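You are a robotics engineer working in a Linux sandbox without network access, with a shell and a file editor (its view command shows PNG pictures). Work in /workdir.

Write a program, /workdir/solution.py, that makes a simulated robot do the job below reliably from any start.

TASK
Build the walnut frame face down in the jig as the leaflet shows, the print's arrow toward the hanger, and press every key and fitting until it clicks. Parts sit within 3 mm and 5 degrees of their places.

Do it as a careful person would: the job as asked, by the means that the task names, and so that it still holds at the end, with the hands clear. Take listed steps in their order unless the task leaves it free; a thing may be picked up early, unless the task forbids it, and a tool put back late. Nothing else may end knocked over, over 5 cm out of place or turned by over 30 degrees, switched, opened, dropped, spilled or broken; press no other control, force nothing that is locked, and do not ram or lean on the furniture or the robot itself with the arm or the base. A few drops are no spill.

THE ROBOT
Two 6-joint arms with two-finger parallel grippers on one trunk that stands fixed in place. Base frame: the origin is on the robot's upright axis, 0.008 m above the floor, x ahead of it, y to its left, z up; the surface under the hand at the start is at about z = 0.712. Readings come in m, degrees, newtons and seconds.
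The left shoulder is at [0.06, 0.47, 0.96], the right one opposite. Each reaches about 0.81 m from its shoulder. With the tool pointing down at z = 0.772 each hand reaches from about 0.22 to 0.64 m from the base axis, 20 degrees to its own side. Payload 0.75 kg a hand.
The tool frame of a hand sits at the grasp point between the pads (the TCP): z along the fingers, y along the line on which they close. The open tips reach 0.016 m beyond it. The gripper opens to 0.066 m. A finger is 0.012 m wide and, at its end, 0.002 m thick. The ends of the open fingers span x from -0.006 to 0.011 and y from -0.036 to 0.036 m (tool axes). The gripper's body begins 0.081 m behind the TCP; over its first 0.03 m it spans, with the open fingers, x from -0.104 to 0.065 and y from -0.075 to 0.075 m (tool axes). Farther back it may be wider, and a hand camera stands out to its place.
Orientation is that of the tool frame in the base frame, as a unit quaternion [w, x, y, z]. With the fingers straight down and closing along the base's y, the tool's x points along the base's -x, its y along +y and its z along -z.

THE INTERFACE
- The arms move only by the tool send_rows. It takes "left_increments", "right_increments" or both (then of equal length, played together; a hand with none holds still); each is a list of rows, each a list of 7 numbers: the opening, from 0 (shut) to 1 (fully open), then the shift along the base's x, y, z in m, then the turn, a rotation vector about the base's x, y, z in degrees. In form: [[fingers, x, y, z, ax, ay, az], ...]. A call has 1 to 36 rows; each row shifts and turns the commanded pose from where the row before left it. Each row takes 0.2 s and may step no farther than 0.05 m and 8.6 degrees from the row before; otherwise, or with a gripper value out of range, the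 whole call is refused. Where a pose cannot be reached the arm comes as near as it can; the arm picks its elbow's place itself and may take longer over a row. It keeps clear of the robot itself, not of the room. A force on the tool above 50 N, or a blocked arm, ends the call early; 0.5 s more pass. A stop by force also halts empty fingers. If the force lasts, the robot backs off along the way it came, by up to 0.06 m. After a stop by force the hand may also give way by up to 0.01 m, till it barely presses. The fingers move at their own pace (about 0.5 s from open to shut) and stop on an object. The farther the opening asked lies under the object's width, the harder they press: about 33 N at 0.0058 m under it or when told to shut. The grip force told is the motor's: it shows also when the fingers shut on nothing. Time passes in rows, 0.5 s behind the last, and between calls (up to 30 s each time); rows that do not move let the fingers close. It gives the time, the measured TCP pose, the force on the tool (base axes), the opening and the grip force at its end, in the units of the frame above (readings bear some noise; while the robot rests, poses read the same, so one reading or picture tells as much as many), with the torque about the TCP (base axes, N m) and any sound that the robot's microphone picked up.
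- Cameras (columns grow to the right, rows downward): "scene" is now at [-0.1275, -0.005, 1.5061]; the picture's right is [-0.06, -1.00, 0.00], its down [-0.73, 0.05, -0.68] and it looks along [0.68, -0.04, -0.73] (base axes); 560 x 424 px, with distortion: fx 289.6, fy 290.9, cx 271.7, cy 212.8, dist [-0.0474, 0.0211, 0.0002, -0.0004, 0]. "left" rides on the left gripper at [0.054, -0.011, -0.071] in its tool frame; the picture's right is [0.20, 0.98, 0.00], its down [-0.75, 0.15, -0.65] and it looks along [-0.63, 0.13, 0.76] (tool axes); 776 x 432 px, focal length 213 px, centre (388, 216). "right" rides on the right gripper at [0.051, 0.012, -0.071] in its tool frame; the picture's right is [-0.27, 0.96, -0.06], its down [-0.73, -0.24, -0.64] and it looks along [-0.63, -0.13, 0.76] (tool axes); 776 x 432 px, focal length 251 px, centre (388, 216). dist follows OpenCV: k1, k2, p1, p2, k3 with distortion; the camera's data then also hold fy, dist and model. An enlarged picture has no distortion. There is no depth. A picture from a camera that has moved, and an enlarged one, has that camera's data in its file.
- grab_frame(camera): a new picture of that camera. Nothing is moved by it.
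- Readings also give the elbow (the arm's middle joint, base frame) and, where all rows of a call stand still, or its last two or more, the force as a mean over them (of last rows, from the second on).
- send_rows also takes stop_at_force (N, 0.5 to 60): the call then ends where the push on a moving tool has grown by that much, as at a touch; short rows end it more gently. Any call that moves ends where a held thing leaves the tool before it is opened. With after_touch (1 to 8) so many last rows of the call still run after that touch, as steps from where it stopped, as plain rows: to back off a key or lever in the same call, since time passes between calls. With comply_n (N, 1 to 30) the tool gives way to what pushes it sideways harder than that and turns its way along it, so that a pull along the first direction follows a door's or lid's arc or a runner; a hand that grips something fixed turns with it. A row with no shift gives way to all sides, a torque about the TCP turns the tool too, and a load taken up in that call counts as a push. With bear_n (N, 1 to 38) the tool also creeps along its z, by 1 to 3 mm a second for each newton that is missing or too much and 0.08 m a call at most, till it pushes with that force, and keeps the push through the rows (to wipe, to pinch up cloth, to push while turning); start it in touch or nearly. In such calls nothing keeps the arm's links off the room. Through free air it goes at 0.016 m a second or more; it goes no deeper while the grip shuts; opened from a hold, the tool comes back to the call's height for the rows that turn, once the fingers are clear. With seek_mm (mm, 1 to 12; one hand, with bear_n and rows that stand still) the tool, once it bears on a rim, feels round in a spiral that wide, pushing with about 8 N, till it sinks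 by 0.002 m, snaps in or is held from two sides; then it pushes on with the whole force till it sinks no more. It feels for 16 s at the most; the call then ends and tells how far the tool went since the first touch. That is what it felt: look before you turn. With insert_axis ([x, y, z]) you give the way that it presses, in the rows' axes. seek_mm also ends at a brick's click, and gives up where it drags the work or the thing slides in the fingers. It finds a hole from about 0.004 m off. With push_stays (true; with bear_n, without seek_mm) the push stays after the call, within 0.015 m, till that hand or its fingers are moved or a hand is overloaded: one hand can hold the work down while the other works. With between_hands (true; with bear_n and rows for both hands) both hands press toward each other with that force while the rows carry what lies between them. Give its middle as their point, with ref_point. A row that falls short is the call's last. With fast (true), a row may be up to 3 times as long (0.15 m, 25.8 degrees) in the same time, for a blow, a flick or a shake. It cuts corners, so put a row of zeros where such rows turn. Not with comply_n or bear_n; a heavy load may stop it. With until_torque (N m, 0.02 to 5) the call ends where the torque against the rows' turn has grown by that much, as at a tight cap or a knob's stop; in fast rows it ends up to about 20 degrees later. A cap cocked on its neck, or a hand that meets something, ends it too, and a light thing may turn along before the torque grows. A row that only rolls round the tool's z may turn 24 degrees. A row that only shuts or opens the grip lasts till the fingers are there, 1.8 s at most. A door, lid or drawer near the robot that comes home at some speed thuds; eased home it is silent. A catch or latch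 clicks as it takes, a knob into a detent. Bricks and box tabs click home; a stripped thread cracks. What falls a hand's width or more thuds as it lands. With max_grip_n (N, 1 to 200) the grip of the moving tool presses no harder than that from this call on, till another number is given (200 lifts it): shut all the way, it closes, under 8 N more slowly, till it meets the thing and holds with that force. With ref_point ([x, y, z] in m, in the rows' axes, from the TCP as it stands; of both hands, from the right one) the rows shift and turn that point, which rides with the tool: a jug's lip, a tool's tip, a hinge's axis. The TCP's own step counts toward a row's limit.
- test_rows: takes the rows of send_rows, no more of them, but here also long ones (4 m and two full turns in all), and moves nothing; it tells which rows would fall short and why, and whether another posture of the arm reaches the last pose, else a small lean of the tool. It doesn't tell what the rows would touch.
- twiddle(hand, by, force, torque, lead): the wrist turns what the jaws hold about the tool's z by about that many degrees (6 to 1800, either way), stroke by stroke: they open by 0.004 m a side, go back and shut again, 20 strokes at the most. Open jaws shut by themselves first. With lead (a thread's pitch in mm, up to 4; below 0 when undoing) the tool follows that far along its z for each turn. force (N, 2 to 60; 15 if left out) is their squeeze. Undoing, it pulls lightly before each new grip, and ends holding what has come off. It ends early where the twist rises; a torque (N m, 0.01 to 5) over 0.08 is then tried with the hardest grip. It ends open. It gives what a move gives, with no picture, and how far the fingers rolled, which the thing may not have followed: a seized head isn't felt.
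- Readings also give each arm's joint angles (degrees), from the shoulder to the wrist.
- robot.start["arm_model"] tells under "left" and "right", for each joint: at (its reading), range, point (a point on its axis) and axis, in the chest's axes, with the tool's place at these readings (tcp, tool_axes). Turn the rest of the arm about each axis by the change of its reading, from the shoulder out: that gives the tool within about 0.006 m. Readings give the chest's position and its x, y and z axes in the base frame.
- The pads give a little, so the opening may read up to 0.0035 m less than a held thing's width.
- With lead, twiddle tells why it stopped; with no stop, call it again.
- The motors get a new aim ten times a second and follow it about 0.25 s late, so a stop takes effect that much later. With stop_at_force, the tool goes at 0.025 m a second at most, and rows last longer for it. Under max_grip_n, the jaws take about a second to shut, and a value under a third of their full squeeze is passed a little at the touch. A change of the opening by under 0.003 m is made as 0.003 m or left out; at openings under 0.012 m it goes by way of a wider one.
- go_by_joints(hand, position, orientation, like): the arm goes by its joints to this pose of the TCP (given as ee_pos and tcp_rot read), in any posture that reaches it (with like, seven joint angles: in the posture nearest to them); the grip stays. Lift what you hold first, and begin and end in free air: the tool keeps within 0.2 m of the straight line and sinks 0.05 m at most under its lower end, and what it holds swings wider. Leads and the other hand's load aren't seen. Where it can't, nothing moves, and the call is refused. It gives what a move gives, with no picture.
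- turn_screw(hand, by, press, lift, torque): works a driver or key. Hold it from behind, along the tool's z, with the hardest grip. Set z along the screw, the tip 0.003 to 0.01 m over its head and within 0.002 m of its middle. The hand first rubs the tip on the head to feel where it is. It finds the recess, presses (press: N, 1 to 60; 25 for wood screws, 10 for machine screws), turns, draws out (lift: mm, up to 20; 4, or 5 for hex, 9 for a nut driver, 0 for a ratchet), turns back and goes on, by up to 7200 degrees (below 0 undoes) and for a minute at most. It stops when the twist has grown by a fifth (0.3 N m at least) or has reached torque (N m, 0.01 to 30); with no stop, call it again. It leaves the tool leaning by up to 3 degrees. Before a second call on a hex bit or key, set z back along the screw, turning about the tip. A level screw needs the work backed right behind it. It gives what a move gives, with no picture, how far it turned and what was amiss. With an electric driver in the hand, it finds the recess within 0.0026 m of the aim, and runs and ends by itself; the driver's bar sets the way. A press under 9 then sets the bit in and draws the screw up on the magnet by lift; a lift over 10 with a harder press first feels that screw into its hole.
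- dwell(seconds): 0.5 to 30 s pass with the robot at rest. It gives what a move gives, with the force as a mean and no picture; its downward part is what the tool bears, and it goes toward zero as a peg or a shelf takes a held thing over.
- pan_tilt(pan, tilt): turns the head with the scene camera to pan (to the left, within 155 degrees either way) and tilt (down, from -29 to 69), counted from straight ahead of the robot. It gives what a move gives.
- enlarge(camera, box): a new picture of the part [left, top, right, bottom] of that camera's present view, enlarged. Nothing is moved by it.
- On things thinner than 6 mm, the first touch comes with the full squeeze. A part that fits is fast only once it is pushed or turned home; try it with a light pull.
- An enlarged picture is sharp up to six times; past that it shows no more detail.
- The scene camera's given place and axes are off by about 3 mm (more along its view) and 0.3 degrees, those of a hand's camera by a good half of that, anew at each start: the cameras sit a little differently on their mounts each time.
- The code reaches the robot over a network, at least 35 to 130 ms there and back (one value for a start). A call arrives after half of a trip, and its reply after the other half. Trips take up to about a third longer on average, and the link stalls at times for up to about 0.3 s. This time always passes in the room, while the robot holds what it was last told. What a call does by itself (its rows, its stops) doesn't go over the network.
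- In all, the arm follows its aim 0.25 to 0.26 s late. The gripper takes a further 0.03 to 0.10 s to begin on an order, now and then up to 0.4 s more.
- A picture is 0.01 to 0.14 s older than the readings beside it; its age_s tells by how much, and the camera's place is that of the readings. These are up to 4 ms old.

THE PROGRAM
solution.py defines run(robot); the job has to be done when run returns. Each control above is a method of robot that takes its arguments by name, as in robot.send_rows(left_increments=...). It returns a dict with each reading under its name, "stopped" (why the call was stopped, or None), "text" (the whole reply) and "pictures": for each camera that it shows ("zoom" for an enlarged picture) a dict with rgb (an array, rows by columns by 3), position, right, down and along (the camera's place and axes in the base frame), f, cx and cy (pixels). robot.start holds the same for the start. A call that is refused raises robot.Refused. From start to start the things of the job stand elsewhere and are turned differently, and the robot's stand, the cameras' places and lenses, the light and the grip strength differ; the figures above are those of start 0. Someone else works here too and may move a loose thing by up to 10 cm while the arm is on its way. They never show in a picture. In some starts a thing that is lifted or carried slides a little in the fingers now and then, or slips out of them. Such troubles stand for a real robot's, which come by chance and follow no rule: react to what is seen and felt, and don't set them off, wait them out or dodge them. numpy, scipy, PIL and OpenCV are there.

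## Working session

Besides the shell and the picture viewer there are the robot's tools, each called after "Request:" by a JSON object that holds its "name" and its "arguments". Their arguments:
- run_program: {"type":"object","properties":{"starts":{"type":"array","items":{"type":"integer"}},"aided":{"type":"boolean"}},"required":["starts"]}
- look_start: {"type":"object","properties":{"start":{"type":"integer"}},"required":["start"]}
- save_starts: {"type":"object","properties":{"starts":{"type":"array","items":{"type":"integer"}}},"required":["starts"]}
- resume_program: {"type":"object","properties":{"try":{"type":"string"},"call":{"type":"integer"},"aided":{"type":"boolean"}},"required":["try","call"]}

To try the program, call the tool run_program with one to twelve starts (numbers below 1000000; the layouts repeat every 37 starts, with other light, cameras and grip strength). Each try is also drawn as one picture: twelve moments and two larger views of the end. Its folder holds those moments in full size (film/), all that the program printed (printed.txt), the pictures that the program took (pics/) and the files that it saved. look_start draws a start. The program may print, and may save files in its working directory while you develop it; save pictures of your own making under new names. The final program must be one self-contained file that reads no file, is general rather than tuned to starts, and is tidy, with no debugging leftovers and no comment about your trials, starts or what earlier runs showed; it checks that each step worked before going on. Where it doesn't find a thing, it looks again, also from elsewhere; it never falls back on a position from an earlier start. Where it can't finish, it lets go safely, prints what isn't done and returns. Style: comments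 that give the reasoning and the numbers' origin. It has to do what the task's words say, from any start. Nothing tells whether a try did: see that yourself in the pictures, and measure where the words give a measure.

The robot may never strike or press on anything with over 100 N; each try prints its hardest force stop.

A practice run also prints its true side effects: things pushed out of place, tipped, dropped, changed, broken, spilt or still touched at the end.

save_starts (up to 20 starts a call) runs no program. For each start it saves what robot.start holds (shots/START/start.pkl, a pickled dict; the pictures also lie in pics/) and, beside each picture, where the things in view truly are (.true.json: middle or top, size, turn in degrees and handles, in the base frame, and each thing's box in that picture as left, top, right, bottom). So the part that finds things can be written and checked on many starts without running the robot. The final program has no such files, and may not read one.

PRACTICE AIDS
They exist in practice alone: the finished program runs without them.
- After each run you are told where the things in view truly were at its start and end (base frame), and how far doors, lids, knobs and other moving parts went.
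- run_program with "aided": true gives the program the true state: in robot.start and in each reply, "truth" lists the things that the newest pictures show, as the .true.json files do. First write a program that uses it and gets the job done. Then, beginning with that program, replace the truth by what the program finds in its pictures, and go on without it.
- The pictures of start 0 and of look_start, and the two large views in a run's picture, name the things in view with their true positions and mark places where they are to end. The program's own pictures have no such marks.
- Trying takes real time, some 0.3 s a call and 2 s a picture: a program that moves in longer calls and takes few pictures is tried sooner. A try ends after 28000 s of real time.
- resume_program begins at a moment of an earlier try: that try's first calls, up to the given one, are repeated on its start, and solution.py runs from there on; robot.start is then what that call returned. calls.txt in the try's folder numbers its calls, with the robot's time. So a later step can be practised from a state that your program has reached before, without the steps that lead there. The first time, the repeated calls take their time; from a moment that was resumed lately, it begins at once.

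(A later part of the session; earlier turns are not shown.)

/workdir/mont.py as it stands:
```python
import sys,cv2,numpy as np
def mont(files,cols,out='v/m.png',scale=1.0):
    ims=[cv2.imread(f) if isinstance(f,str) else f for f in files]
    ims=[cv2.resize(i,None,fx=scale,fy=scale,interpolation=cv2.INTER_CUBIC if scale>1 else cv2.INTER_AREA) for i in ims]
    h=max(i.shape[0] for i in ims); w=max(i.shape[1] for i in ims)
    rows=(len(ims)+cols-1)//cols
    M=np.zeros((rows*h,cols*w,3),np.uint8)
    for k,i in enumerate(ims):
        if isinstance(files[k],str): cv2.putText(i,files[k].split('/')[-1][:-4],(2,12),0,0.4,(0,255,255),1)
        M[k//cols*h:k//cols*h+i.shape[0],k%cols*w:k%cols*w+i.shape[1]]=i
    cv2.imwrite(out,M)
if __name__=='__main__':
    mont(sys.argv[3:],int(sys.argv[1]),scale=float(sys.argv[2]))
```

View /workdir/v/a.png

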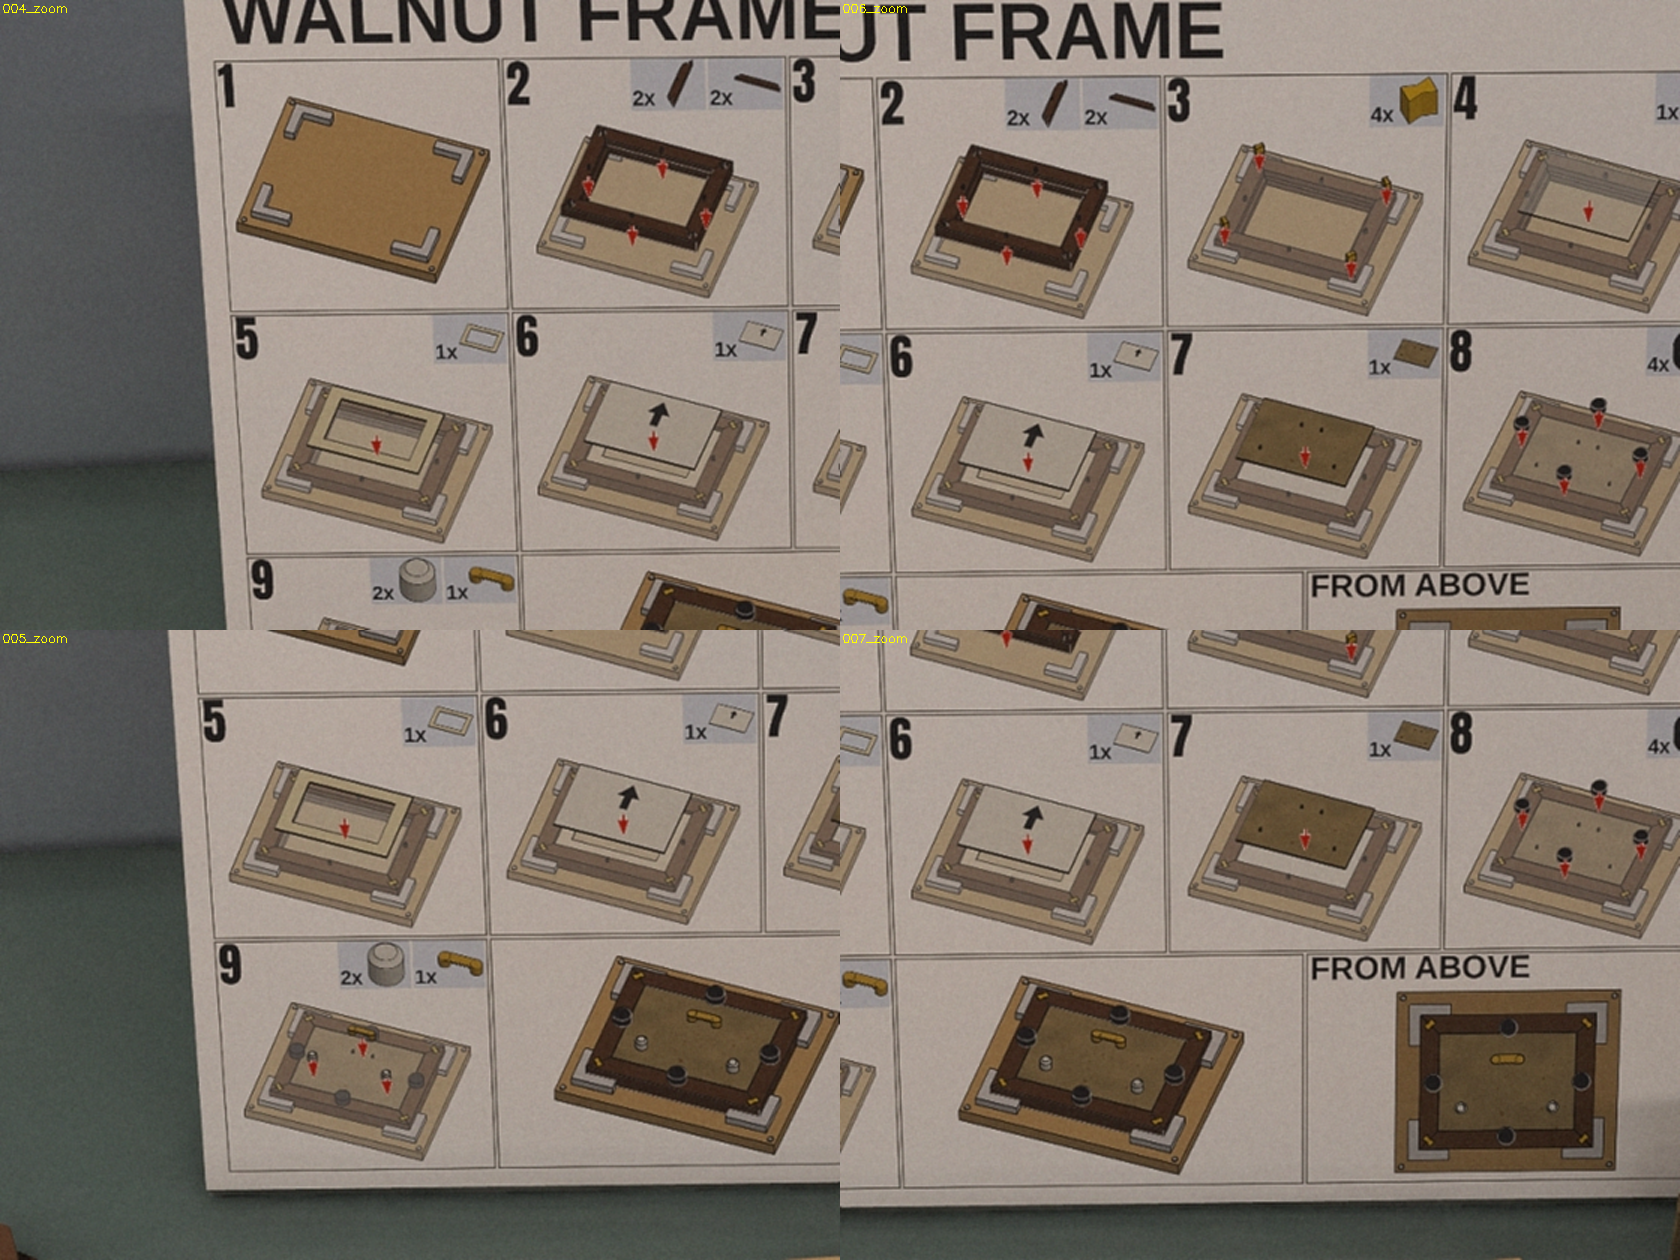

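View /workdir/v/m.png

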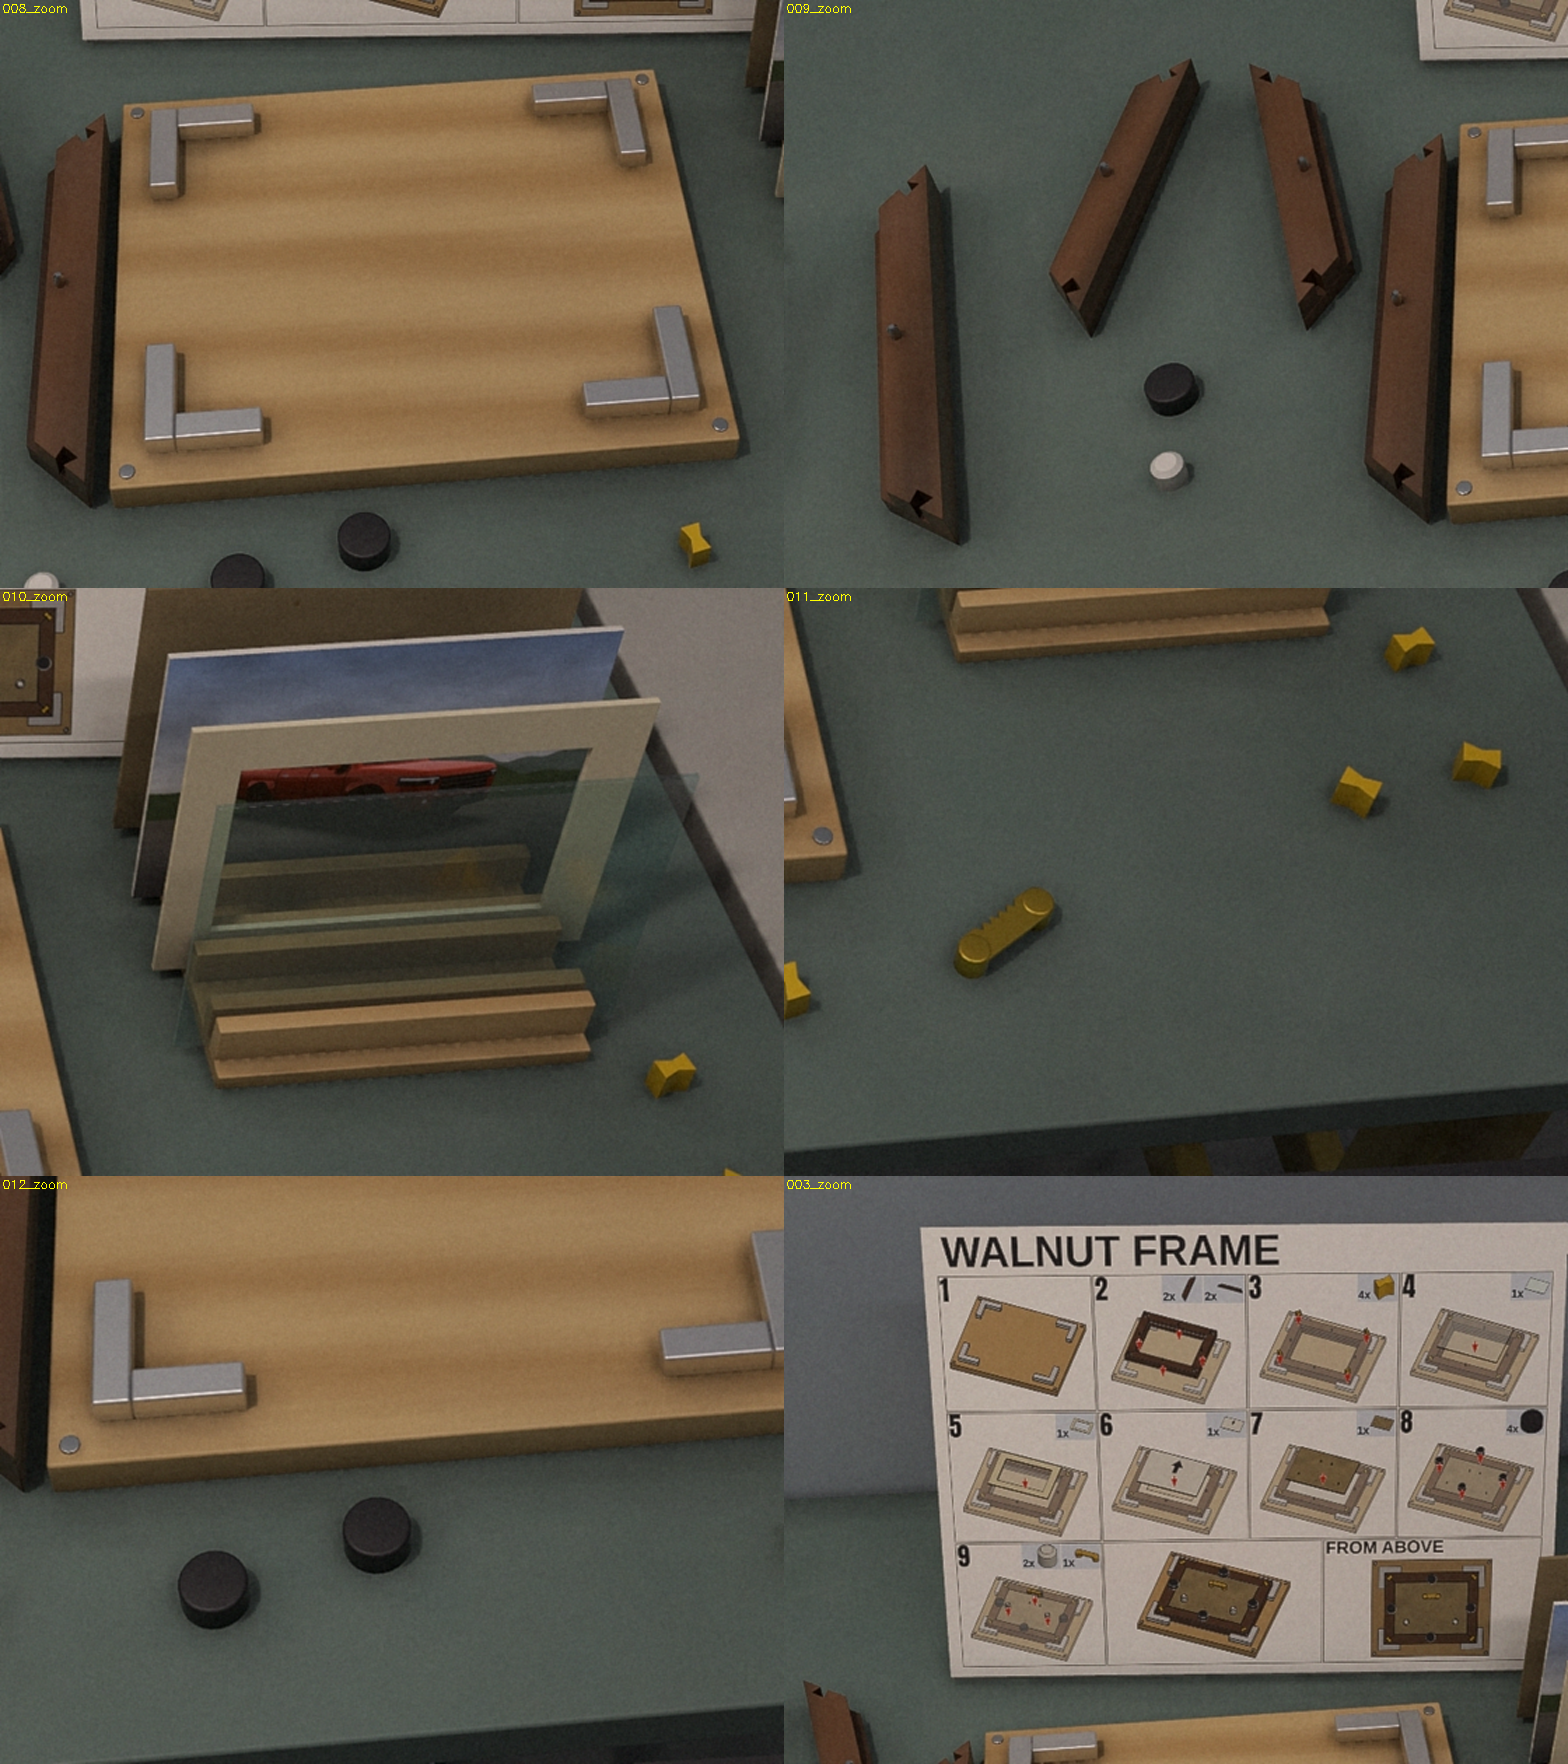

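```bash
cd /workdir; python3 -c "
import json,pickle
for s in range(12):
    d=pickle.load(open(f'shots/{s}/start.pkl','rb'))
    p=d['pictures']
    print('--',s,p['scene']['position'],p['scene']['f'],p['left']['f'],p['right']['f'],d['head pan, tilt'],d['left_ee_pos'],d['right_ee_pos'],d['chest position'])
    seen={}
    for c in ('scene','left','right'):
        for t in json.load(open(f'shots/{s}/pics/000_{c}.true.json'))['things']:
            seen[(t['name'],tuple(t['centre']))]=t
    for k in sorted(seen):
        t=seen[k]; print('  ',t['name'][:14],t['centre'],t['size'],t['yaw'],t['tilt'],t['foot_top_z'])
" | head -130
```

```text
-- 0 [-0.1275 -0.005   1.5061] 289.6 212.7 251.2 [-3.6, 47.1] [0.3517, 0.0403, 0.9806] [0.3476, -0.3465, 1.0399] [-0.0002, 0.0, 0.9598]
   acrylic pane [0.489, -0.319, 0.787] [0.188, 0.135, 0.003] -88.0 87 [0.72, 0.855]
   dovetail key [0.312, -0.147, 0.719] [0.017, 0.017, 0.015] 150.0 0 [0.711, 0.726]
   dovetail key [0.386, -0.384, 0.719] [0.017, 0.017, 0.015] 7.0 0 [0.711, 0.726]
   dovetail key [0.396, -0.436, 0.719] [0.017, 0.017, 0.015] -156.0 0 [0.711, 0.726]
   dovetail key [0.455, -0.428, 0.719] [0.017, 0.017, 0.015] 60.0 0 [0.711, 0.726]
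   long moulding [0.466, 0.415, 0.728] [0.24, 0.032, 0.034] 16.0 0 [0.711, 0.745]
   long moulding [0.472, 0.16, 0.728] [0.24, 0.032, 0.034] 2.0 0 [0.711, 0.745]
   red pickup pri [0.573, -0.316, 0.788] [0.188, 0.135, 0.003] -88.0 87 [0.72, 0.855]
   retaining butt [0.306, 0.068, 0.718] [0.025, 0.025, 0.013] 114.0 0 [0.711, 0.724]
   retaining butt [0.324, 0.009, 0.718] [0.025, 0.025, 0.013] 7.0 0 [0.711, 0.724]
   retaining butt [0.438, 0.278, 0.718] [0.025, 0.025, 0.013] 17.0 0 [0.711, 0.724]
   sawtooth hange [0.333, -0.232, 0.717] [0.046, 0.013, 0.012] 124.0 0 [0.712, 0.723]
   short moulding [0.569, 0.224, 0.728] [0.188, 0.032, 0.034] -165.0 0 [0.711, 0.745]
   short moulding [0.572, 0.328, 0.728] [0.188, 0.032, 0.034] -9.0 0 [0.711, 0.745]
   studded backin [0.612, -0.315, 0.788] [0.188, 0.135, 0.01] -88.0 87 [0.72, 0.855]
   window mount [0.531, -0.318, 0.788] [0.188, 0.135, 0.003] -88.0 87 [0.72, 0.855]
-- 1 [-0.1408  0.0023  1.4891] 232.8 212.0 252.2 [2.1, 60.3] [0.3783, 0.1781, 0.9944] [0.3843, -0.1626, 0.9631] [-0.0, -0.0002, 0.96]
   acrylic pane [0.527, -0.335, 0.793] [0.174, 0.125, 0.002] -86.0 87 [0.73, 0.855]
   dovetail key [0.325, -0.132, 0.729] [0.016, 0.016, 0.014] -165.0 0 [0.723, 0.736]
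   dovetail key [0.331, 0.088, 0.729] [0.016, 0.016, 0.014] -74.0 0 [0.723, 0.736]
   dovetail key [0.339, -0.373, 0.729] [0.016, 0.016, 0.014] -15.0 0 [0.723, 0.736]
   long moulding [0.456, 0.228, 0.738] [0.222, 0.029, 0.031] 2.0 0 [0.723, 0.754]
   long moulding [0.472, 0.298, 0.738] [0.222, 0.029, 0.031] -177.0 0 [0.723, 0.754]
   red pickup pri [0.605, -0.329, 0.793] [0.174, 0.125, 0.003] -86.0 87 [0.73, 0.855]
   retaining butt [0.301, -0.222, 0.728] [0.023, 0.023, 0.012] 140.0 0 [0.723, 0.734]
   retaining butt [0.335, -0.01, 0.728] [0.023, 0.023, 0.012] 87.0 0 [0.723, 0.734]
   retaining butt [0.496, -0.356, 0.728] [0.023, 0.023, 0.012] 33.0 0 [0.723, 0.734]
   retaining butt [0.569, -0.206, 0.728] [0.023, 0.023, 0.012] 74.0 0 [0.723, 0.734]
   sawtooth hange [0.371, -0.047, 0.728] [0.043, 0.012, 0.011] 148.0 0 [0.723, 0.733]
   short moulding [0.418, 0.375, 0.738] [0.173, 0.029, 0.031] 175.0 0 [0.723, 0.754]
   short moulding [0.422, 0.165, 0.738] [0.173, 0.029, 0.031] -177.0 0 [0.723, 0.754]
   studded backin [0.641, -0.326, 0.793] [0.174, 0.125, 0.009] -86.0 87 [0.73, 0.856]
   window mount [0.566, -0.332, 0.793] [0.174, 0.125, 0.003] -86.0 87 [0.73, 0.855]
-- 2 [-0.1389  0.0183  1.4938] 289.1 244.7 260.2 [15.0, 56.5] [0.2807, 0.0736, 1.0544] [0.3676, -0.1983, 0.9806] [0.0, -0.0001, 0.9599]
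   acrylic pane [0.502, -0.206, 0.798] [0.169, 0.122, 0.002] -83.0 87 [0.737, 0.859]
   dovetail key [0.275, -0.087, 0.736] [0.015, 0.015, 0.013] -160.0 0 [0.73, 0.743]
   dovetail key [0.281, 0.166, 0.736] [0.015, 0.015, 0.013] -105.0 0 [0.73, 0.743]
   dovetail key [0.288, 0.071, 0.736] [0.015, 0.015, 0.013] -168.0 0 [0.73, 0.743]
   dovetail key [0.423, -0.341, 0.736] [0.015, 0.015, 0.013] -101.0 0 [0.73, 0.743]
   long moulding [0.318, 0.415, 0.745] [0.216, 0.028, 0.03] -177.0 0 [0.73, 0.76]
   long moulding [0.445, 0.288, 0.745] [0.216, 0.028, 0.03] 7.0 0 [0.73, 0.76]
   red pickup pri [0.577, -0.196, 0.798] [0.169, 0.122, 0.003] -83.0 87 [0.737, 0.859]
   retaining butt [0.307, 0.31, 0.735] [0.023, 0.023, 0.011] 68.0 0 [0.73, 0.741]
   retaining butt [0.343, -0.019, 0.735] [0.023, 0.023, 0.011] -7.0 0 [0.73, 0.741]
   retaining butt [0.386, -0.24, 0.735] [0.023, 0.023, 0.011] 112.0 0 [0.73, 0.741]
   retaining butt [0.589, -0.059, 0.735] [0.023, 0.023, 0.011] -36.0 0 [0.73, 0.741]
   short moulding [0.39, 0.506, 0.745] [0.169, 0.028, 0.03] 16.0 0 [0.73, 0.76]
   short moulding [0.454, 0.341, 0.745] [0.169, 0.028, 0.03] -177.0 0 [0.73, 0.76]
   studded backin [0.612, -0.192, 0.798] [0.169, 0.122, 0.009] -83.0 87 [0.737, 0.859]
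   window mount [0.54, -0.201, 0.798] [0.169, 0.122, 0.003] -83.0 87 [0.737, 0.859]
-- 3 [-1.2560e-01  1.0000e-04  1.5092e+00] 271.5 235.4 262.9 [0.0, 44.9] [0.3977, 0.128, 0.9697] [0.3196, -0.1537, 1.0657] [-0.0001, -0.0002, 0.9601]
   acrylic pane [0.444, -0.356, 0.789] [0.178, 0.128, 0.003] -95.0 87 [0.725, 0.853]
   dovetail key [0.284, -0.234, 0.724] [0.016, 0.016, 0.014] 28.0 0 [0.717, 0.731]
   dovetail key [0.293, -0.04, 0.724] [0.016, 0.016, 0.014] -124.0 0 [0.717, 0.731]
   dovetail key [0.327, -0.352, 0.724] [0.016, 0.016, 0.014] -51.0 0 [0.717, 0.731]
   dovetail key [0.331, -0.032, 0.724] [0.016, 0.016, 0.014] -120.0 0 [0.717, 0.731]
   long moulding [0.438, 0.362, 0.733] [0.228, 0.03, 0.032] -2.0 0 [0.717, 0.749]
   long moulding [0.52, 0.273, 0.733] [0.228, 0.03, 0.032] -176.0 0 [0.717, 0.749]
   red pickup pri [0.524, -0.363, 0.789] [0.178, 0.128, 0.003] -95.0 87 [0.725, 0.853]
   retaining butt [0.247, -0.428, 0.723] [0.024, 0.024, 0.012] 59.0 0 [0.717, 0.729]
   retaining butt [0.332, 0.306, 0.723] [0.024, 0.024, 0.012] 120.0 0 [0.717, 0.729]
   retaining butt [0.366, -0.227, 0.723] [0.024, 0.024, 0.012] -159.0 0 [0.717, 0.729]
   sawtooth hange [0.322, 0.152, 0.722] [0.044, 0.012, 0.011] -8.0 0 [0.717, 0.728]
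   short moulding [0.426, 0.205, 0.733] [0.178, 0.03, 0.032] 167.0 0 [0.717, 0.749]
   short moulding [0.519, 0.132, 0.733] [0.178, 0.03, 0.032] -166.0 0 [0.717, 0.749]
   studded backin [0.561, -0.367, 0.789] [0.178, 0.128, 0.009] -95.0 87 [0.725, 0.853]
   window mount [0.484, -0.359, 0.789] [0.178, 0.128, 0.003] -95.0 87 [0.725, 0.853]
-- 4 [-1.2570e-01  4.0000e-04  1.5089e+00] 278.7 224.5 252.0 [0.3, 45.1] [0.3269, 0.137, 1.0353] [0.3521, -0.2257, 1.0593] [-0.0, -0.0001, 0.9602]
   acrylic pane [0.507, -0.36, 0.793] [0.176, 0.126, 0.002] -89.0 87 [0.73, 0.856]
   dovetail key [0.335, 0.183, 0.729] [0.016, 0.016, 0.014] -98.0 0 [0.722, 0.736]
   dovetail key [0.397, -0.406, 0.729] [0.016, 0.016, 0.014] 91.0 0 [0.722, 0.736]
   dovetail key [0.398, -0.222, 0.729] [0.016, 0.016, 0.014] 160.0 0 [0.722, 0.736]
   dovetail key [0.463, -0.424, 0.729] [0.016, 0.016, 0.014] -153.0 0 [0.722, 0.736]
   long moulding [0.399, 0.412, 0.738] [0.225, 0.03, 0.032] 19.0 0 [0.722, 0.754]
   long moulding [0.522, 0.123, 0.738] [0.225, 0.03, 0.032] -4.0 0 [0.722, 0.754]
   red pickup pri [0.586, -0.359, 0.793] [0.176, 0.126, 0.003] -89.0 87 [0.73, 0.856]
   retaining butt [0.321, 0.078, 0.728] [0.024, 0.024, 0.012] 146.0 0 [0.722, 0.734]
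   retaining butt [0.337, -0.339, 0.728] [0.024, 0.024, 0.012] -161.0 0 [0.722, 0.734]
   retaining butt [0.357, -0.168, 0.728] [0.024, 0.024, 0.012] 75.0 0 [0.722, 0.734]
   retaining butt [0.394, -0.475, 0.728] [0.024, 0.024, 0.012] 114.0 0 [0.722, 0.734]
   short moulding [0.476, 0.297, 0.738] [0.175, 0.03, 0.032] -25.0 0 [0.722, 0.754]
   short moulding [0.531, 0.212, 0.738] [0.175, 0.03, 0.032] -175.0 0 [0.722, 0.754]
   studded backin [0.622, -0.359, 0.793] [0.176, 0.126, 0.009] -89.0 87 [0.73, 0.857]
   window mount [0.546, -0.36, 0.793] [0.176, 0.126, 0.003] -89.0 87 [0.73, 0.856]
-- 5 [-0.1302  0.0027  1.5019] 280.6 223.9 230.4 [1.9, 50.2] [0.3712, 0.1916, 0.9606] [0.3298, -0.1286, 1.0072] [0.0, -0.0, 0.9601]
   acrylic pane [0.497, -0.239, 0.79] [0.167, 0.12, 0.002] -89.0 87 [0.73, 0.85]
   dovetail key [0.319, -0.181, 0.729] [0.015, 0.015, 0.013] 64.0 0 [0.722, 0.735]
   dovetail key [0.323, 0.109, 0.729] [0.015, 0.015, 0.013] -125.0 0 [0.722, 0.735]
   dovetail key [0.325, 0.191, 0.729] [0.015, 0.015, 0.013] 83.0 0 [0.722, 0.735]
   dovetail key [0.396, -0.38, 0.729] [0.015, 0.015, 0.013] 75.0 0 [0.722, 0.735]
   long moulding [0.42, 0.232, 0.737] [0.214, 0.028, 0.03] -3.0 0 [0.722, 0.752]
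   long moulding [0.427, 0.331, 0.737] [0.214, 0.028, 0.03] 1.0 0 [0.722, 0.752]
   red pickup pri [0.572, -0.237, 0.79] [0.167, 0.12, 0.003] -89.0 87 [0.73, 0.85]
   retaining butt [0.303, 0.001, 0.728] [0.023, 0.023, 0.011] 64.0 0 [0.722, 0.733]
   retaining butt [0.337, -0.058, 0.728] [0.023, 0.023, 0.011] -148.0 0 [0.722, 0.733]
   retaining butt [0.376, -0.093, 0.728] [0.023, 0.023, 0.011] -158.0 0 [0.722, 0.733]
   sawtooth hange [0.303, 0.066, 0.727] [0.041, 0.011, 0.01] -87.0 0 [0.722, 0.732]
   short moulding [0.37, 0.403, 0.737] [0.167, 0.028, 0.03] 177.0 0 [0.722, 0.752]
   short moulding [0.527, 0.476, 0.737] [0.167, 0.028, 0.03] -85.0 0 [0.722, 0.752]
   studded backin [0.606, -0.237, 0.79] [0.167, 0.12, 0.008] -89.0 87 [0.73, 0.85]
   window mount [0.534, -0.238, 0.79] [0.167, 0.12, 0.003] -89.0 87 [0.73, 0.85]
-- 6 [-0.1236  0.0121  1.5147] 241.7 264.0 263.3 [8.2, 41.1] [0.3513, 0.0436, 1.0187] [0.4374, -0.3737, 1.0419] [0.0001, -0.0001, 0.9601]
   acrylic pane [0.563, -0.292, 0.805] [0.188, 0.135, 0.003] -85.0 87 [0.738, 0.873]
   dovetail key [0.351, 0.037, 0.737] [0.017, 0.017, 0.015] -1.0 0 [0.729, 0.744]
   dovetail key [0.387, -0.031, 0.737] [0.017, 0.017, 0.015] -24.0 0 [0.729, 0.744]
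   dovetail key [0.457, -0.404, 0.737] [0.017, 0.017, 0.015] 53.0 0 [0.729, 0.744]
   dovetail key [0.509, -0.37, 0.737] [0.017, 0.017, 0.015] -177.0 0 [0.729, 0.744]
   long moulding [0.518, 0.326, 0.746] [0.241, 0.032, 0.034] 3.0 0 [0.729, 0.763]
   long moulding [0.531, 0.219, 0.746] [0.241, 0.032, 0.034] 1.0 0 [0.729, 0.763]
   red pickup pri [0.647, -0.284, 0.805] [0.188, 0.135, 0.003] -85.0 87 [0.738, 0.873]
   retaining butt [0.358, 0.191, 0.735] [0.025, 0.025, 0.013] 79.0 0 [0.729, 0.742]
   retaining butt [0.405, -0.226, 0.735] [0.025, 0.025, 0.013] 67.0 0 [0.729, 0.742]
   retaining butt [0.503, -0.182, 0.735] [0.025, 0.025, 0.013] -66.0 0 [0.729, 0.742]
   retaining butt [0.551, 0.459, 0.735] [0.025, 0.025, 0.013] 14.0 0 [0.729, 0.742]
   short moulding [0.5, 0.273, 0.746] [0.188, 0.032, 0.034] 6.0 0 [0.729, 0.763]
   short moulding [0.557, 0.4, 0.746] [0.188, 0.032, 0.034] 5.0 0 [0.729, 0.763]
   studded backin [0.686, -0.281, 0.805] [0.188, 0.135, 0.01] -85.0 87 [0.738, 0.873]
   window mount [0.605, -0.288, 0.805] [0.188, 0.135, 0.003] -85.0 87 [0.738, 0.873]
-- 7 [-0.1412 -0.006   1.4889] 240.4 218.2 222.9 [-5.3, 60.5] [0.337, 0.1094, 0.9888] [0.3282, -0.1332, 1.0036] [-0.0, -0.0, 0.9598]
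   acrylic pane [0.487, -0.363, 0.79] [0.179, 0.129, 0.003] -88.0 87 [0.725, 0.854]
   dovetail key [0.26, 0.002, 0.724] [0.016, 0.016, 0.014] 148.0 0 [0.717, 0.731]
   dovetail key [0.325, 0.119, 0.724] [0.016, 0.016, 0.014] 118.0 0 [0.717, 0.731]
   dovetail key [0.356, -0.304, 0.724] [0.016, 0.016, 0.014] 105.0 0 [0.717, 0.731]
   dovetail key [0.492, -0.232, 0.724] [0.016, 0.016, 0.014] -150.0 0 [0.717, 0.731]
   long moulding [0.463, 0.379, 0.733] [0.229, 0.03, 0.032] 42.0 0 [0.717, 0.749]
   long moulding [0.521, 0.158, 0.733] [0.229, 0.03, 0.032] 2.0 0 [0.717, 0.749]
   red pickup pri [0.568, -0.359, 0.79] [0.179, 0.129, 0.003] -88.0 87 [0.725, 0.854]
   retaining butt [0.284, -0.194, 0.723] [0.024, 0.024, 0.012] 100.0 0 [0.717, 0.729]
   retaining butt [0.288, 0.363, 0.723] [0.024, 0.024, 0.012] -9.0 0 [0.717, 0.729]Exception ignored on flushing sys.stdout:
BrokenPipeError: [Errno 32] Broken pipe
```

```bash
cd /workdir; python3 mont.py 1 2.6 runs/002_start0/pics/002_scene.png
```

```text
(no output)
```

View /workdir/v/m.png

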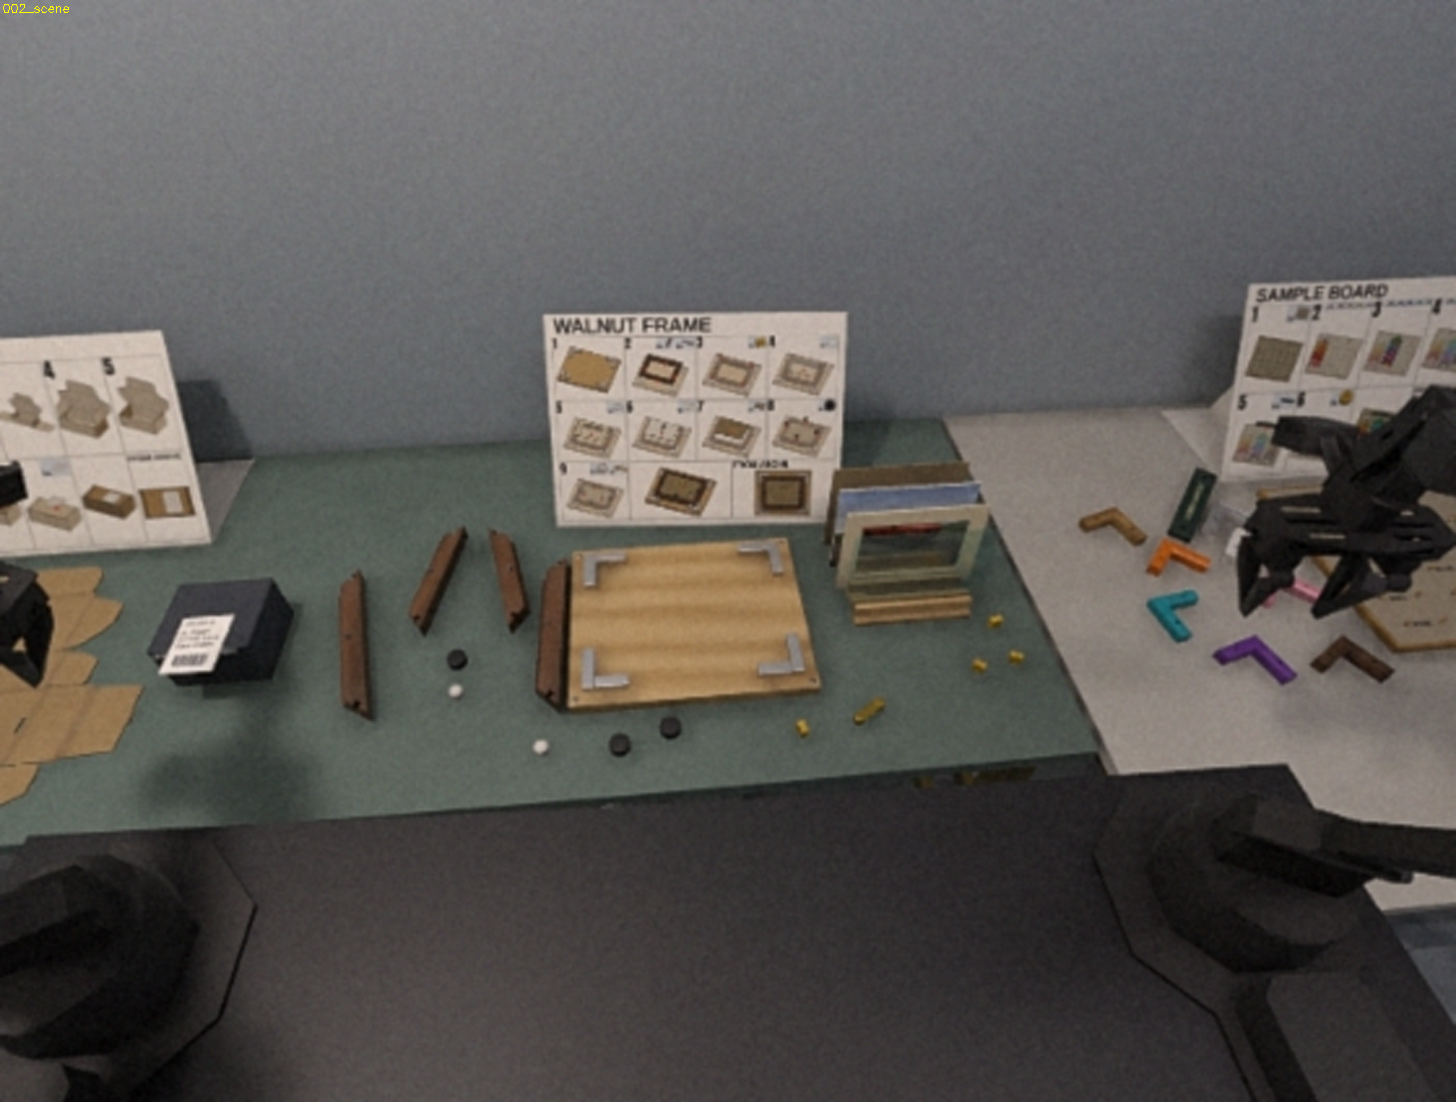

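```bash
cd /workdir; mkdir -p exp; cat > exp/base.py <<'EOF'
import numpy as np, cv2, pickle, time
from scipy.spatial.transform import Rotation as Rot
def proj(p, X):
    X=np.atleast_2d(X)-p['position']
    x=X@p['right']/(X@p['along']); y=X@p['down']/(X@p['along'])
    if 'dist' in p:
        k=p['dist']; r=x*x+y*y; s=1+k[0]*r+k[1]*r*r
        x,y=x*s,y*s
    return np.c_[p['cx']+p['f']*x,p['cy']+p.get('fy',p['f'])*y]
def q2R(q): return Rot.from_quat([q[1],q[2],q[3],q[0]]).as_matrix()
def rz(a): return Rot.from_euler('z',a,degrees=True).as_matrix()
def ry(a): return Rot.from_euler('y',a,degrees=True).as_matrix()
def rx(a): return Rot.from_euler('x',a,degrees=True).as_matrix()
DOWN=np.diag([-1.,1,-1])
class Bot:
    def __init__(s,robot):
        s.robot=robot; s.r=robot.start; s.n=0; s.log=[]
        s.p={h:np.array(s.r[h+'_ee_pos']) for h in('left','right')}
        s.R={h:q2R(s.r[h+'_tcp_rot']) for h in('left','right')}
        s.g={'left':1,'right':1}
        s.scene=robot.start['pictures'].get('scene')
    def call(s,name,**kw):
        r=getattr(s.robot,name)(**kw); s.n+=1
        if 'left_ee_pos' in r: s.r=r
        s.log.append(dict(n=s.n,name=name,kw=kw,r={k:v for k,v in r.items() if k!='pictures'},last={k:v for k,v in s.r.items() if k!='pictures'},p=dict(s.p),R=dict(s.R)))
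        return r
    def save(s): pickle.dump(s.log,open('log.pkl','wb'))
    def pos(s,h): return np.array(s.r[h+'_ee_pos'])
    def rot(s,h): return q2R(s.r[h+'_tcp_rot'])
    def go(s,h,p=None,R=None,g=None,step=0.03,turn=8,hold=0,**kw):
        p=s.p[h] if p is None else np.array(p,float); R=s.R[h] if R is None else R
        if g is not None: s.g[h]=g
        d=p-s.p[h]; w=Rot.from_matrix(R@s.R[h].T).as_rotvec(degrees=True)
        n=max(1,int(np.ceil(max(np.linalg.norm(d)/step,np.linalg.norm(w)/turn))))
        rows=[[s.g[h],*(d/n),*(w/n)]]*n+[[s.g[h],0,0,0,0,0,0]]*hold
        s.p[h]=p; s.R[h]=R
        for i in range(0,len(rows),36):
            r=s.call('send_rows',**{h+'_increments':[[float(x) for x in row] for row in rows[i:i+36]]},**kw)
            if r['stopped']: print('STOP',r['stopped']); break
        return r
    def show(s,h,tag=''):
        e=Rot.from_matrix(s.rot(h)@s.R[h].T).as_rotvec(degrees=True)
        print(s.n,tag,'t',s.r['time_s'],'pos',np.round(s.pos(h)*1e3,1),'err',np.round((s.pos(h)-s.p[h])*1e3,1),np.round(e,1),'F',s.r[h+'_force'],'g',s.r[h+'_grip_width'],s.r[h+'_finger_force'],'q',s.r[h+'_joint angles'])
    def pic(s,c): return s.call('grab_frame',camera=c)['pictures'][c]
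    def zoom(s,X,w):
        c=proj(s.scene,np.array(X))[0]; h=w*424/560
        return s.call('enlarge',camera='scene',box=[int(c[0]-w/2),int(c[1]-h/2),int(c[0]+w/2),int(c[1]+h/2)])['pictures']['zoom']
EOF
cat > exp/e1.py <<'EOF'
def run(robot):
    b=Bot(robot); t0=time.time()
    b.go('right',[0.3,-0.5,1.0],DOWN)
    h='left'
    b.go(h,[0.42,0.0,0.82],DOWN); b.show(h)
    for i in range(3): b.go(h); b.show(h,'still')
    b.call('dwell',seconds=3); b.show(h,'dwell')
    for ax in range(3):
        for sg in (1,-1):
            for i in range(8):
                b.go(h,b.p[h]+np.eye(3)[ax]*0.001*sg); b.show(h,f'{ax}{sg:+d}')
    print('real',time.time()-t0)
    b.pic(h)
    for g in (0.5,0.2,0):
        b.go(h,g=g,hold=2); b.show(h); b.pic(h)
    r=b.call('enlarge',camera=h,box=[258,144,518,288]); print(r['text'],{a:(x if a!='rgb' else x.shape) for a,x in r['pictures']['zoom'].items()})
    b.zoom(b.pos(h)+[0,0,0.04],93)
    b.go(h,R=rz(-90)@DOWN,g=1); b.show(h); b.pic(h)
    b.zoom(b.pos(h)+[0,0,0.04],93)
    b.go(h,[0.3,0.45,0.95],DOWN)
    h='right'
    b.go(h,[0.5,-0.5,0.95],rz(70)@DOWN); b.show(h); b.pic(h)
    b.go(h,[0.6,-0.35,0.98],rz(40)@DOWN); b.show(h); b.pic(h)
    b.go(h,[0.55,-0.15,0.95],rz(-70)@DOWN); b.show(h); b.pic(h)
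    print('real',time.time()-t0)
    b.save()
EOF
cat exp/base.py exp/e1.py > solution.py
```

```text
(no output)
```

Request:
{"name": "run_program", "arguments": {"starts": [0], "aided": true}}

```text
start 0: the program ran to its end; ended at 74 s after 73 calls; force stops 0; side effects: none; picture: runs/003_start0/film.png
truly, at the start (base frame, m): long moulding middle [0.472, 0.16, 0.728], turned 2.0 degrees; short moulding middle [0.569, 0.224, 0.728], turned -165.0 degrees; long moulding middle [0.466, 0.415, 0.728], turned 16.0 degrees; short moulding middle [0.572, 0.328, 0.728], turned -9.0 degrees; acrylic pane middle [0.489, -0.319, 0.787], turned -88.0 degrees; window mount middle [0.531, -0.318, 0.788], turned -88.0 degrees; red pickup print middle [0.573, -0.316, 0.788], turned -88.0 degrees; studded backing board middle [0.612, -0.315, 0.788], turned -88.0 degrees; dovetail key middle [0.312, -0.147, 0.719], turned 150.0 degrees; retaining button middle [0.438, 0.278, 0.718], turned 17.0 degrees; dovetail key middle [0.386, -0.384, 0.719], turned 7.0 degrees; retaining button middle [0.324, 0.009, 0.718], turned 7.0 degrees; dovetail key middle [0.396, -0.436, 0.719], turned -156.0 degrees; dovetail key middle [0.455, -0.428, 0.719], turned 60.0 degrees; retaining button middle [0.306, 0.068, 0.718], turned 114.0 degrees; sawtooth hanger middle [0.333, -0.232, 0.717], turned 124.0 degrees
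truly, at the end (base frame, m): long moulding middle [0.472, 0.16, 0.728], turned 2.0 degrees; short moulding middle [0.569, 0.224, 0.728], turned -165.0 degrees; long moulding middle [0.466, 0.415, 0.728], turned 16.0 degrees; short moulding middle [0.572, 0.328, 0.728], turned -9.0 degrees; acrylic pane middle [0.489, -0.319, 0.787], turned -88.0 degrees; window mount middle [0.531, -0.318, 0.788], turned -88.0 degrees; red pickup print middle [0.573, -0.316, 0.788], turned -88.0 degrees; studded backing board middle [0.612, -0.315, 0.788], turned -88.0 degrees; dovetail key middle [0.312, -0.147, 0.719], turned 150.0 degrees; retaining button middle [0.438, 0.278, 0.718], turned 17.0 degrees; dovetail key middle [0.386, -0.384, 0.719], turned 7.0 degrees; retaining button middle [0.324, 0.009, 0.718], turned 7.0 degrees; dovetail key middle [0.396, -0.436, 0.719], turned -156.0 degrees; retaining button middle [0.73, -0.294, 0.718], turned 137.0 degrees; dovetail key middle [0.455, -0.428, 0.719], turned 60.0 degrees; retaining button middle [0.306, 0.068, 0.718], turned 114.0 degrees
.1 q [52.3, 60.2, 0.0, 35.4, 0.3, 84.3, 52.2]
48 2-1 t 47.3 pos [419.1   3.6 827.9] err [-0.9  3.6  1.9] [-0.2  0.1 -0.1] F [-4.9, 6.2, -0.7] g 0.066 0.1 q [52.3, 60.2, 0.0, 35.5, 0.3, 84.3, 52.2]
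49 2-1 t 48.2 pos [419.1   3.6 827.9] err [-0.9  3.6  2.9] [-0.2  0.1 -0.1] F [-5.0, 4.9, 1.0] g 0.066 0.1 q [52.3, 60.2, 0.0, 35.4, 0.3, 84.3, 52.2]
50 2-1 t 49.1 pos [419.    2.7 827.2] err [-1.   2.7  3.2] [-0.5  0.  -0.1] F [2.6, -3.6, 1.6] g 0.066 0.0 q [52.4, 60.2, 0.0, 35.6, 0.3, 83.9, 52.3]
51 2-1 t 49.9 pos [419.1   2.6 826.3] err [-0.9  2.6  3.3] [-0.5  0.  -0.1] F [2.6, -3.7, 0.7] g 0.066 0.1 q [52.4, 60.2, 0.0, 35.7, 0.3, 83.8, 52.3]
52 2-1 t 50.8 pos [419.    2.6 826.1] err [-1.   2.6  4.1] [-0.5  0.  -0.1] F [-1.6, 2.2, 0.4] g 0.066 0.1 q [52.4, 60.2, 0.0, 35.7, 0.3, 83.7, 52.3]
53 2-1 t 51.7 pos [419.3   2.3 826.1] err [-0.7  2.3  5.1] [-0.5 -0.1 -0.1] F [-1.1, 0.3, 1.9] g 0.066 0.1 q [52.4, 60.2, 0.0, 35.7, 0.3, 83.6, 52.3]
54 2-1 t 52.5 pos [419.7   1.6 825.9] err [-0.3  1.6  5.9] [-0.6 -0.2 -0.1] F [3.0, -3.1, 1.5] g 0.066 0.0 q [52.4, 60.2, 0.0, 35.8, 0.3, 83.4, 52.3]
real 26.138203144073486
56  t 54.2 pos [419.7   1.6 825.8] err [-0.3  1.6  5.8] [-0.6 -0.2 -0.1] F [-0.7, 1.6, 1.1] g 0.0331 0.0 q [52.4, 60.2, 0.0, 35.8, 0.3, 83.4, 52.3]
58  t 55.8 pos [419.7   1.6 825.8] err [-0.3  1.6  5.8] [-0.6 -0.2 -0.1] F [-1.8, 1.4, 1.1] g 0.013 0.1 q [52.4, 60.2, 0.0, 35.8, 0.3, 83.4, 52.3]
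60  t 57.5 pos [419.7   1.6 825.8] err [-0.3  1.6  5.8] [-0.6 -0.2 -0.1] F [-0.9, 1.4, 0.6] g 0.0 25.6 q [52.4, 60.2, 0.0, 35.8, 0.3, 83.4, 52.3]
2.98 times; it has an f, cx and cy of its own {'position': array([ 0.3651, -0.0084,  0.8969]), 'right': array([-0.1968,  0.9804, -0.0076]), 'down': array([0.7461, 0.1548, 0.6476]), 'along': array([ 0.6361,  0.1217, -0.7619]), 'f': 634.8, 'cx': 388.0, 'cy': 216.0, 'age_s': 0.028, 'rgb': (432, 776, 3)}
64  t 61.0 pos [417.3   1.6 822.6] err [-2.7  1.6  2.6] [-0.1  2.   0.3] F [-7.9, 8.9, 0.3] g 0.0658 0.0 q [52.1, 63.0, 0.0, 31.1, 1.6, 87.3, -37.7]
68  t 67.9 pos [ 495.4 -500.7  947. ] err [-4.6 -0.7 -3. ] [ 0.8  0.8 -0.6] F [-6.5, -0.4, -1.6] g 0.066 0.0 q [-4.4, 18.3, 0.0, 87.1, 0.8, 75.6, -74.1]
70  t 70.1 pos [ 597.9 -353.6  975.7] err [-2.1 -3.6 -4.3] [ 0.7  0.9 -0.1] F [-11.7, -2.7, -2.4] g 0.066 0.1 q [11.9, 45.9, 0.0, 34.7, 0.9, 100.1, -27.9]
72  t 73.5 pos [ 553.8 -176.6  948. ] err [  3.8 -26.6  -2. ] [-0.8  0.  13.8] F [-5.3, -2.0, 0.5] g 0.066 0.2 q [31.0, 58.9, 0.0, 14.9, -0.8, 106.6, 86.9]
real 41.60879826545715
```

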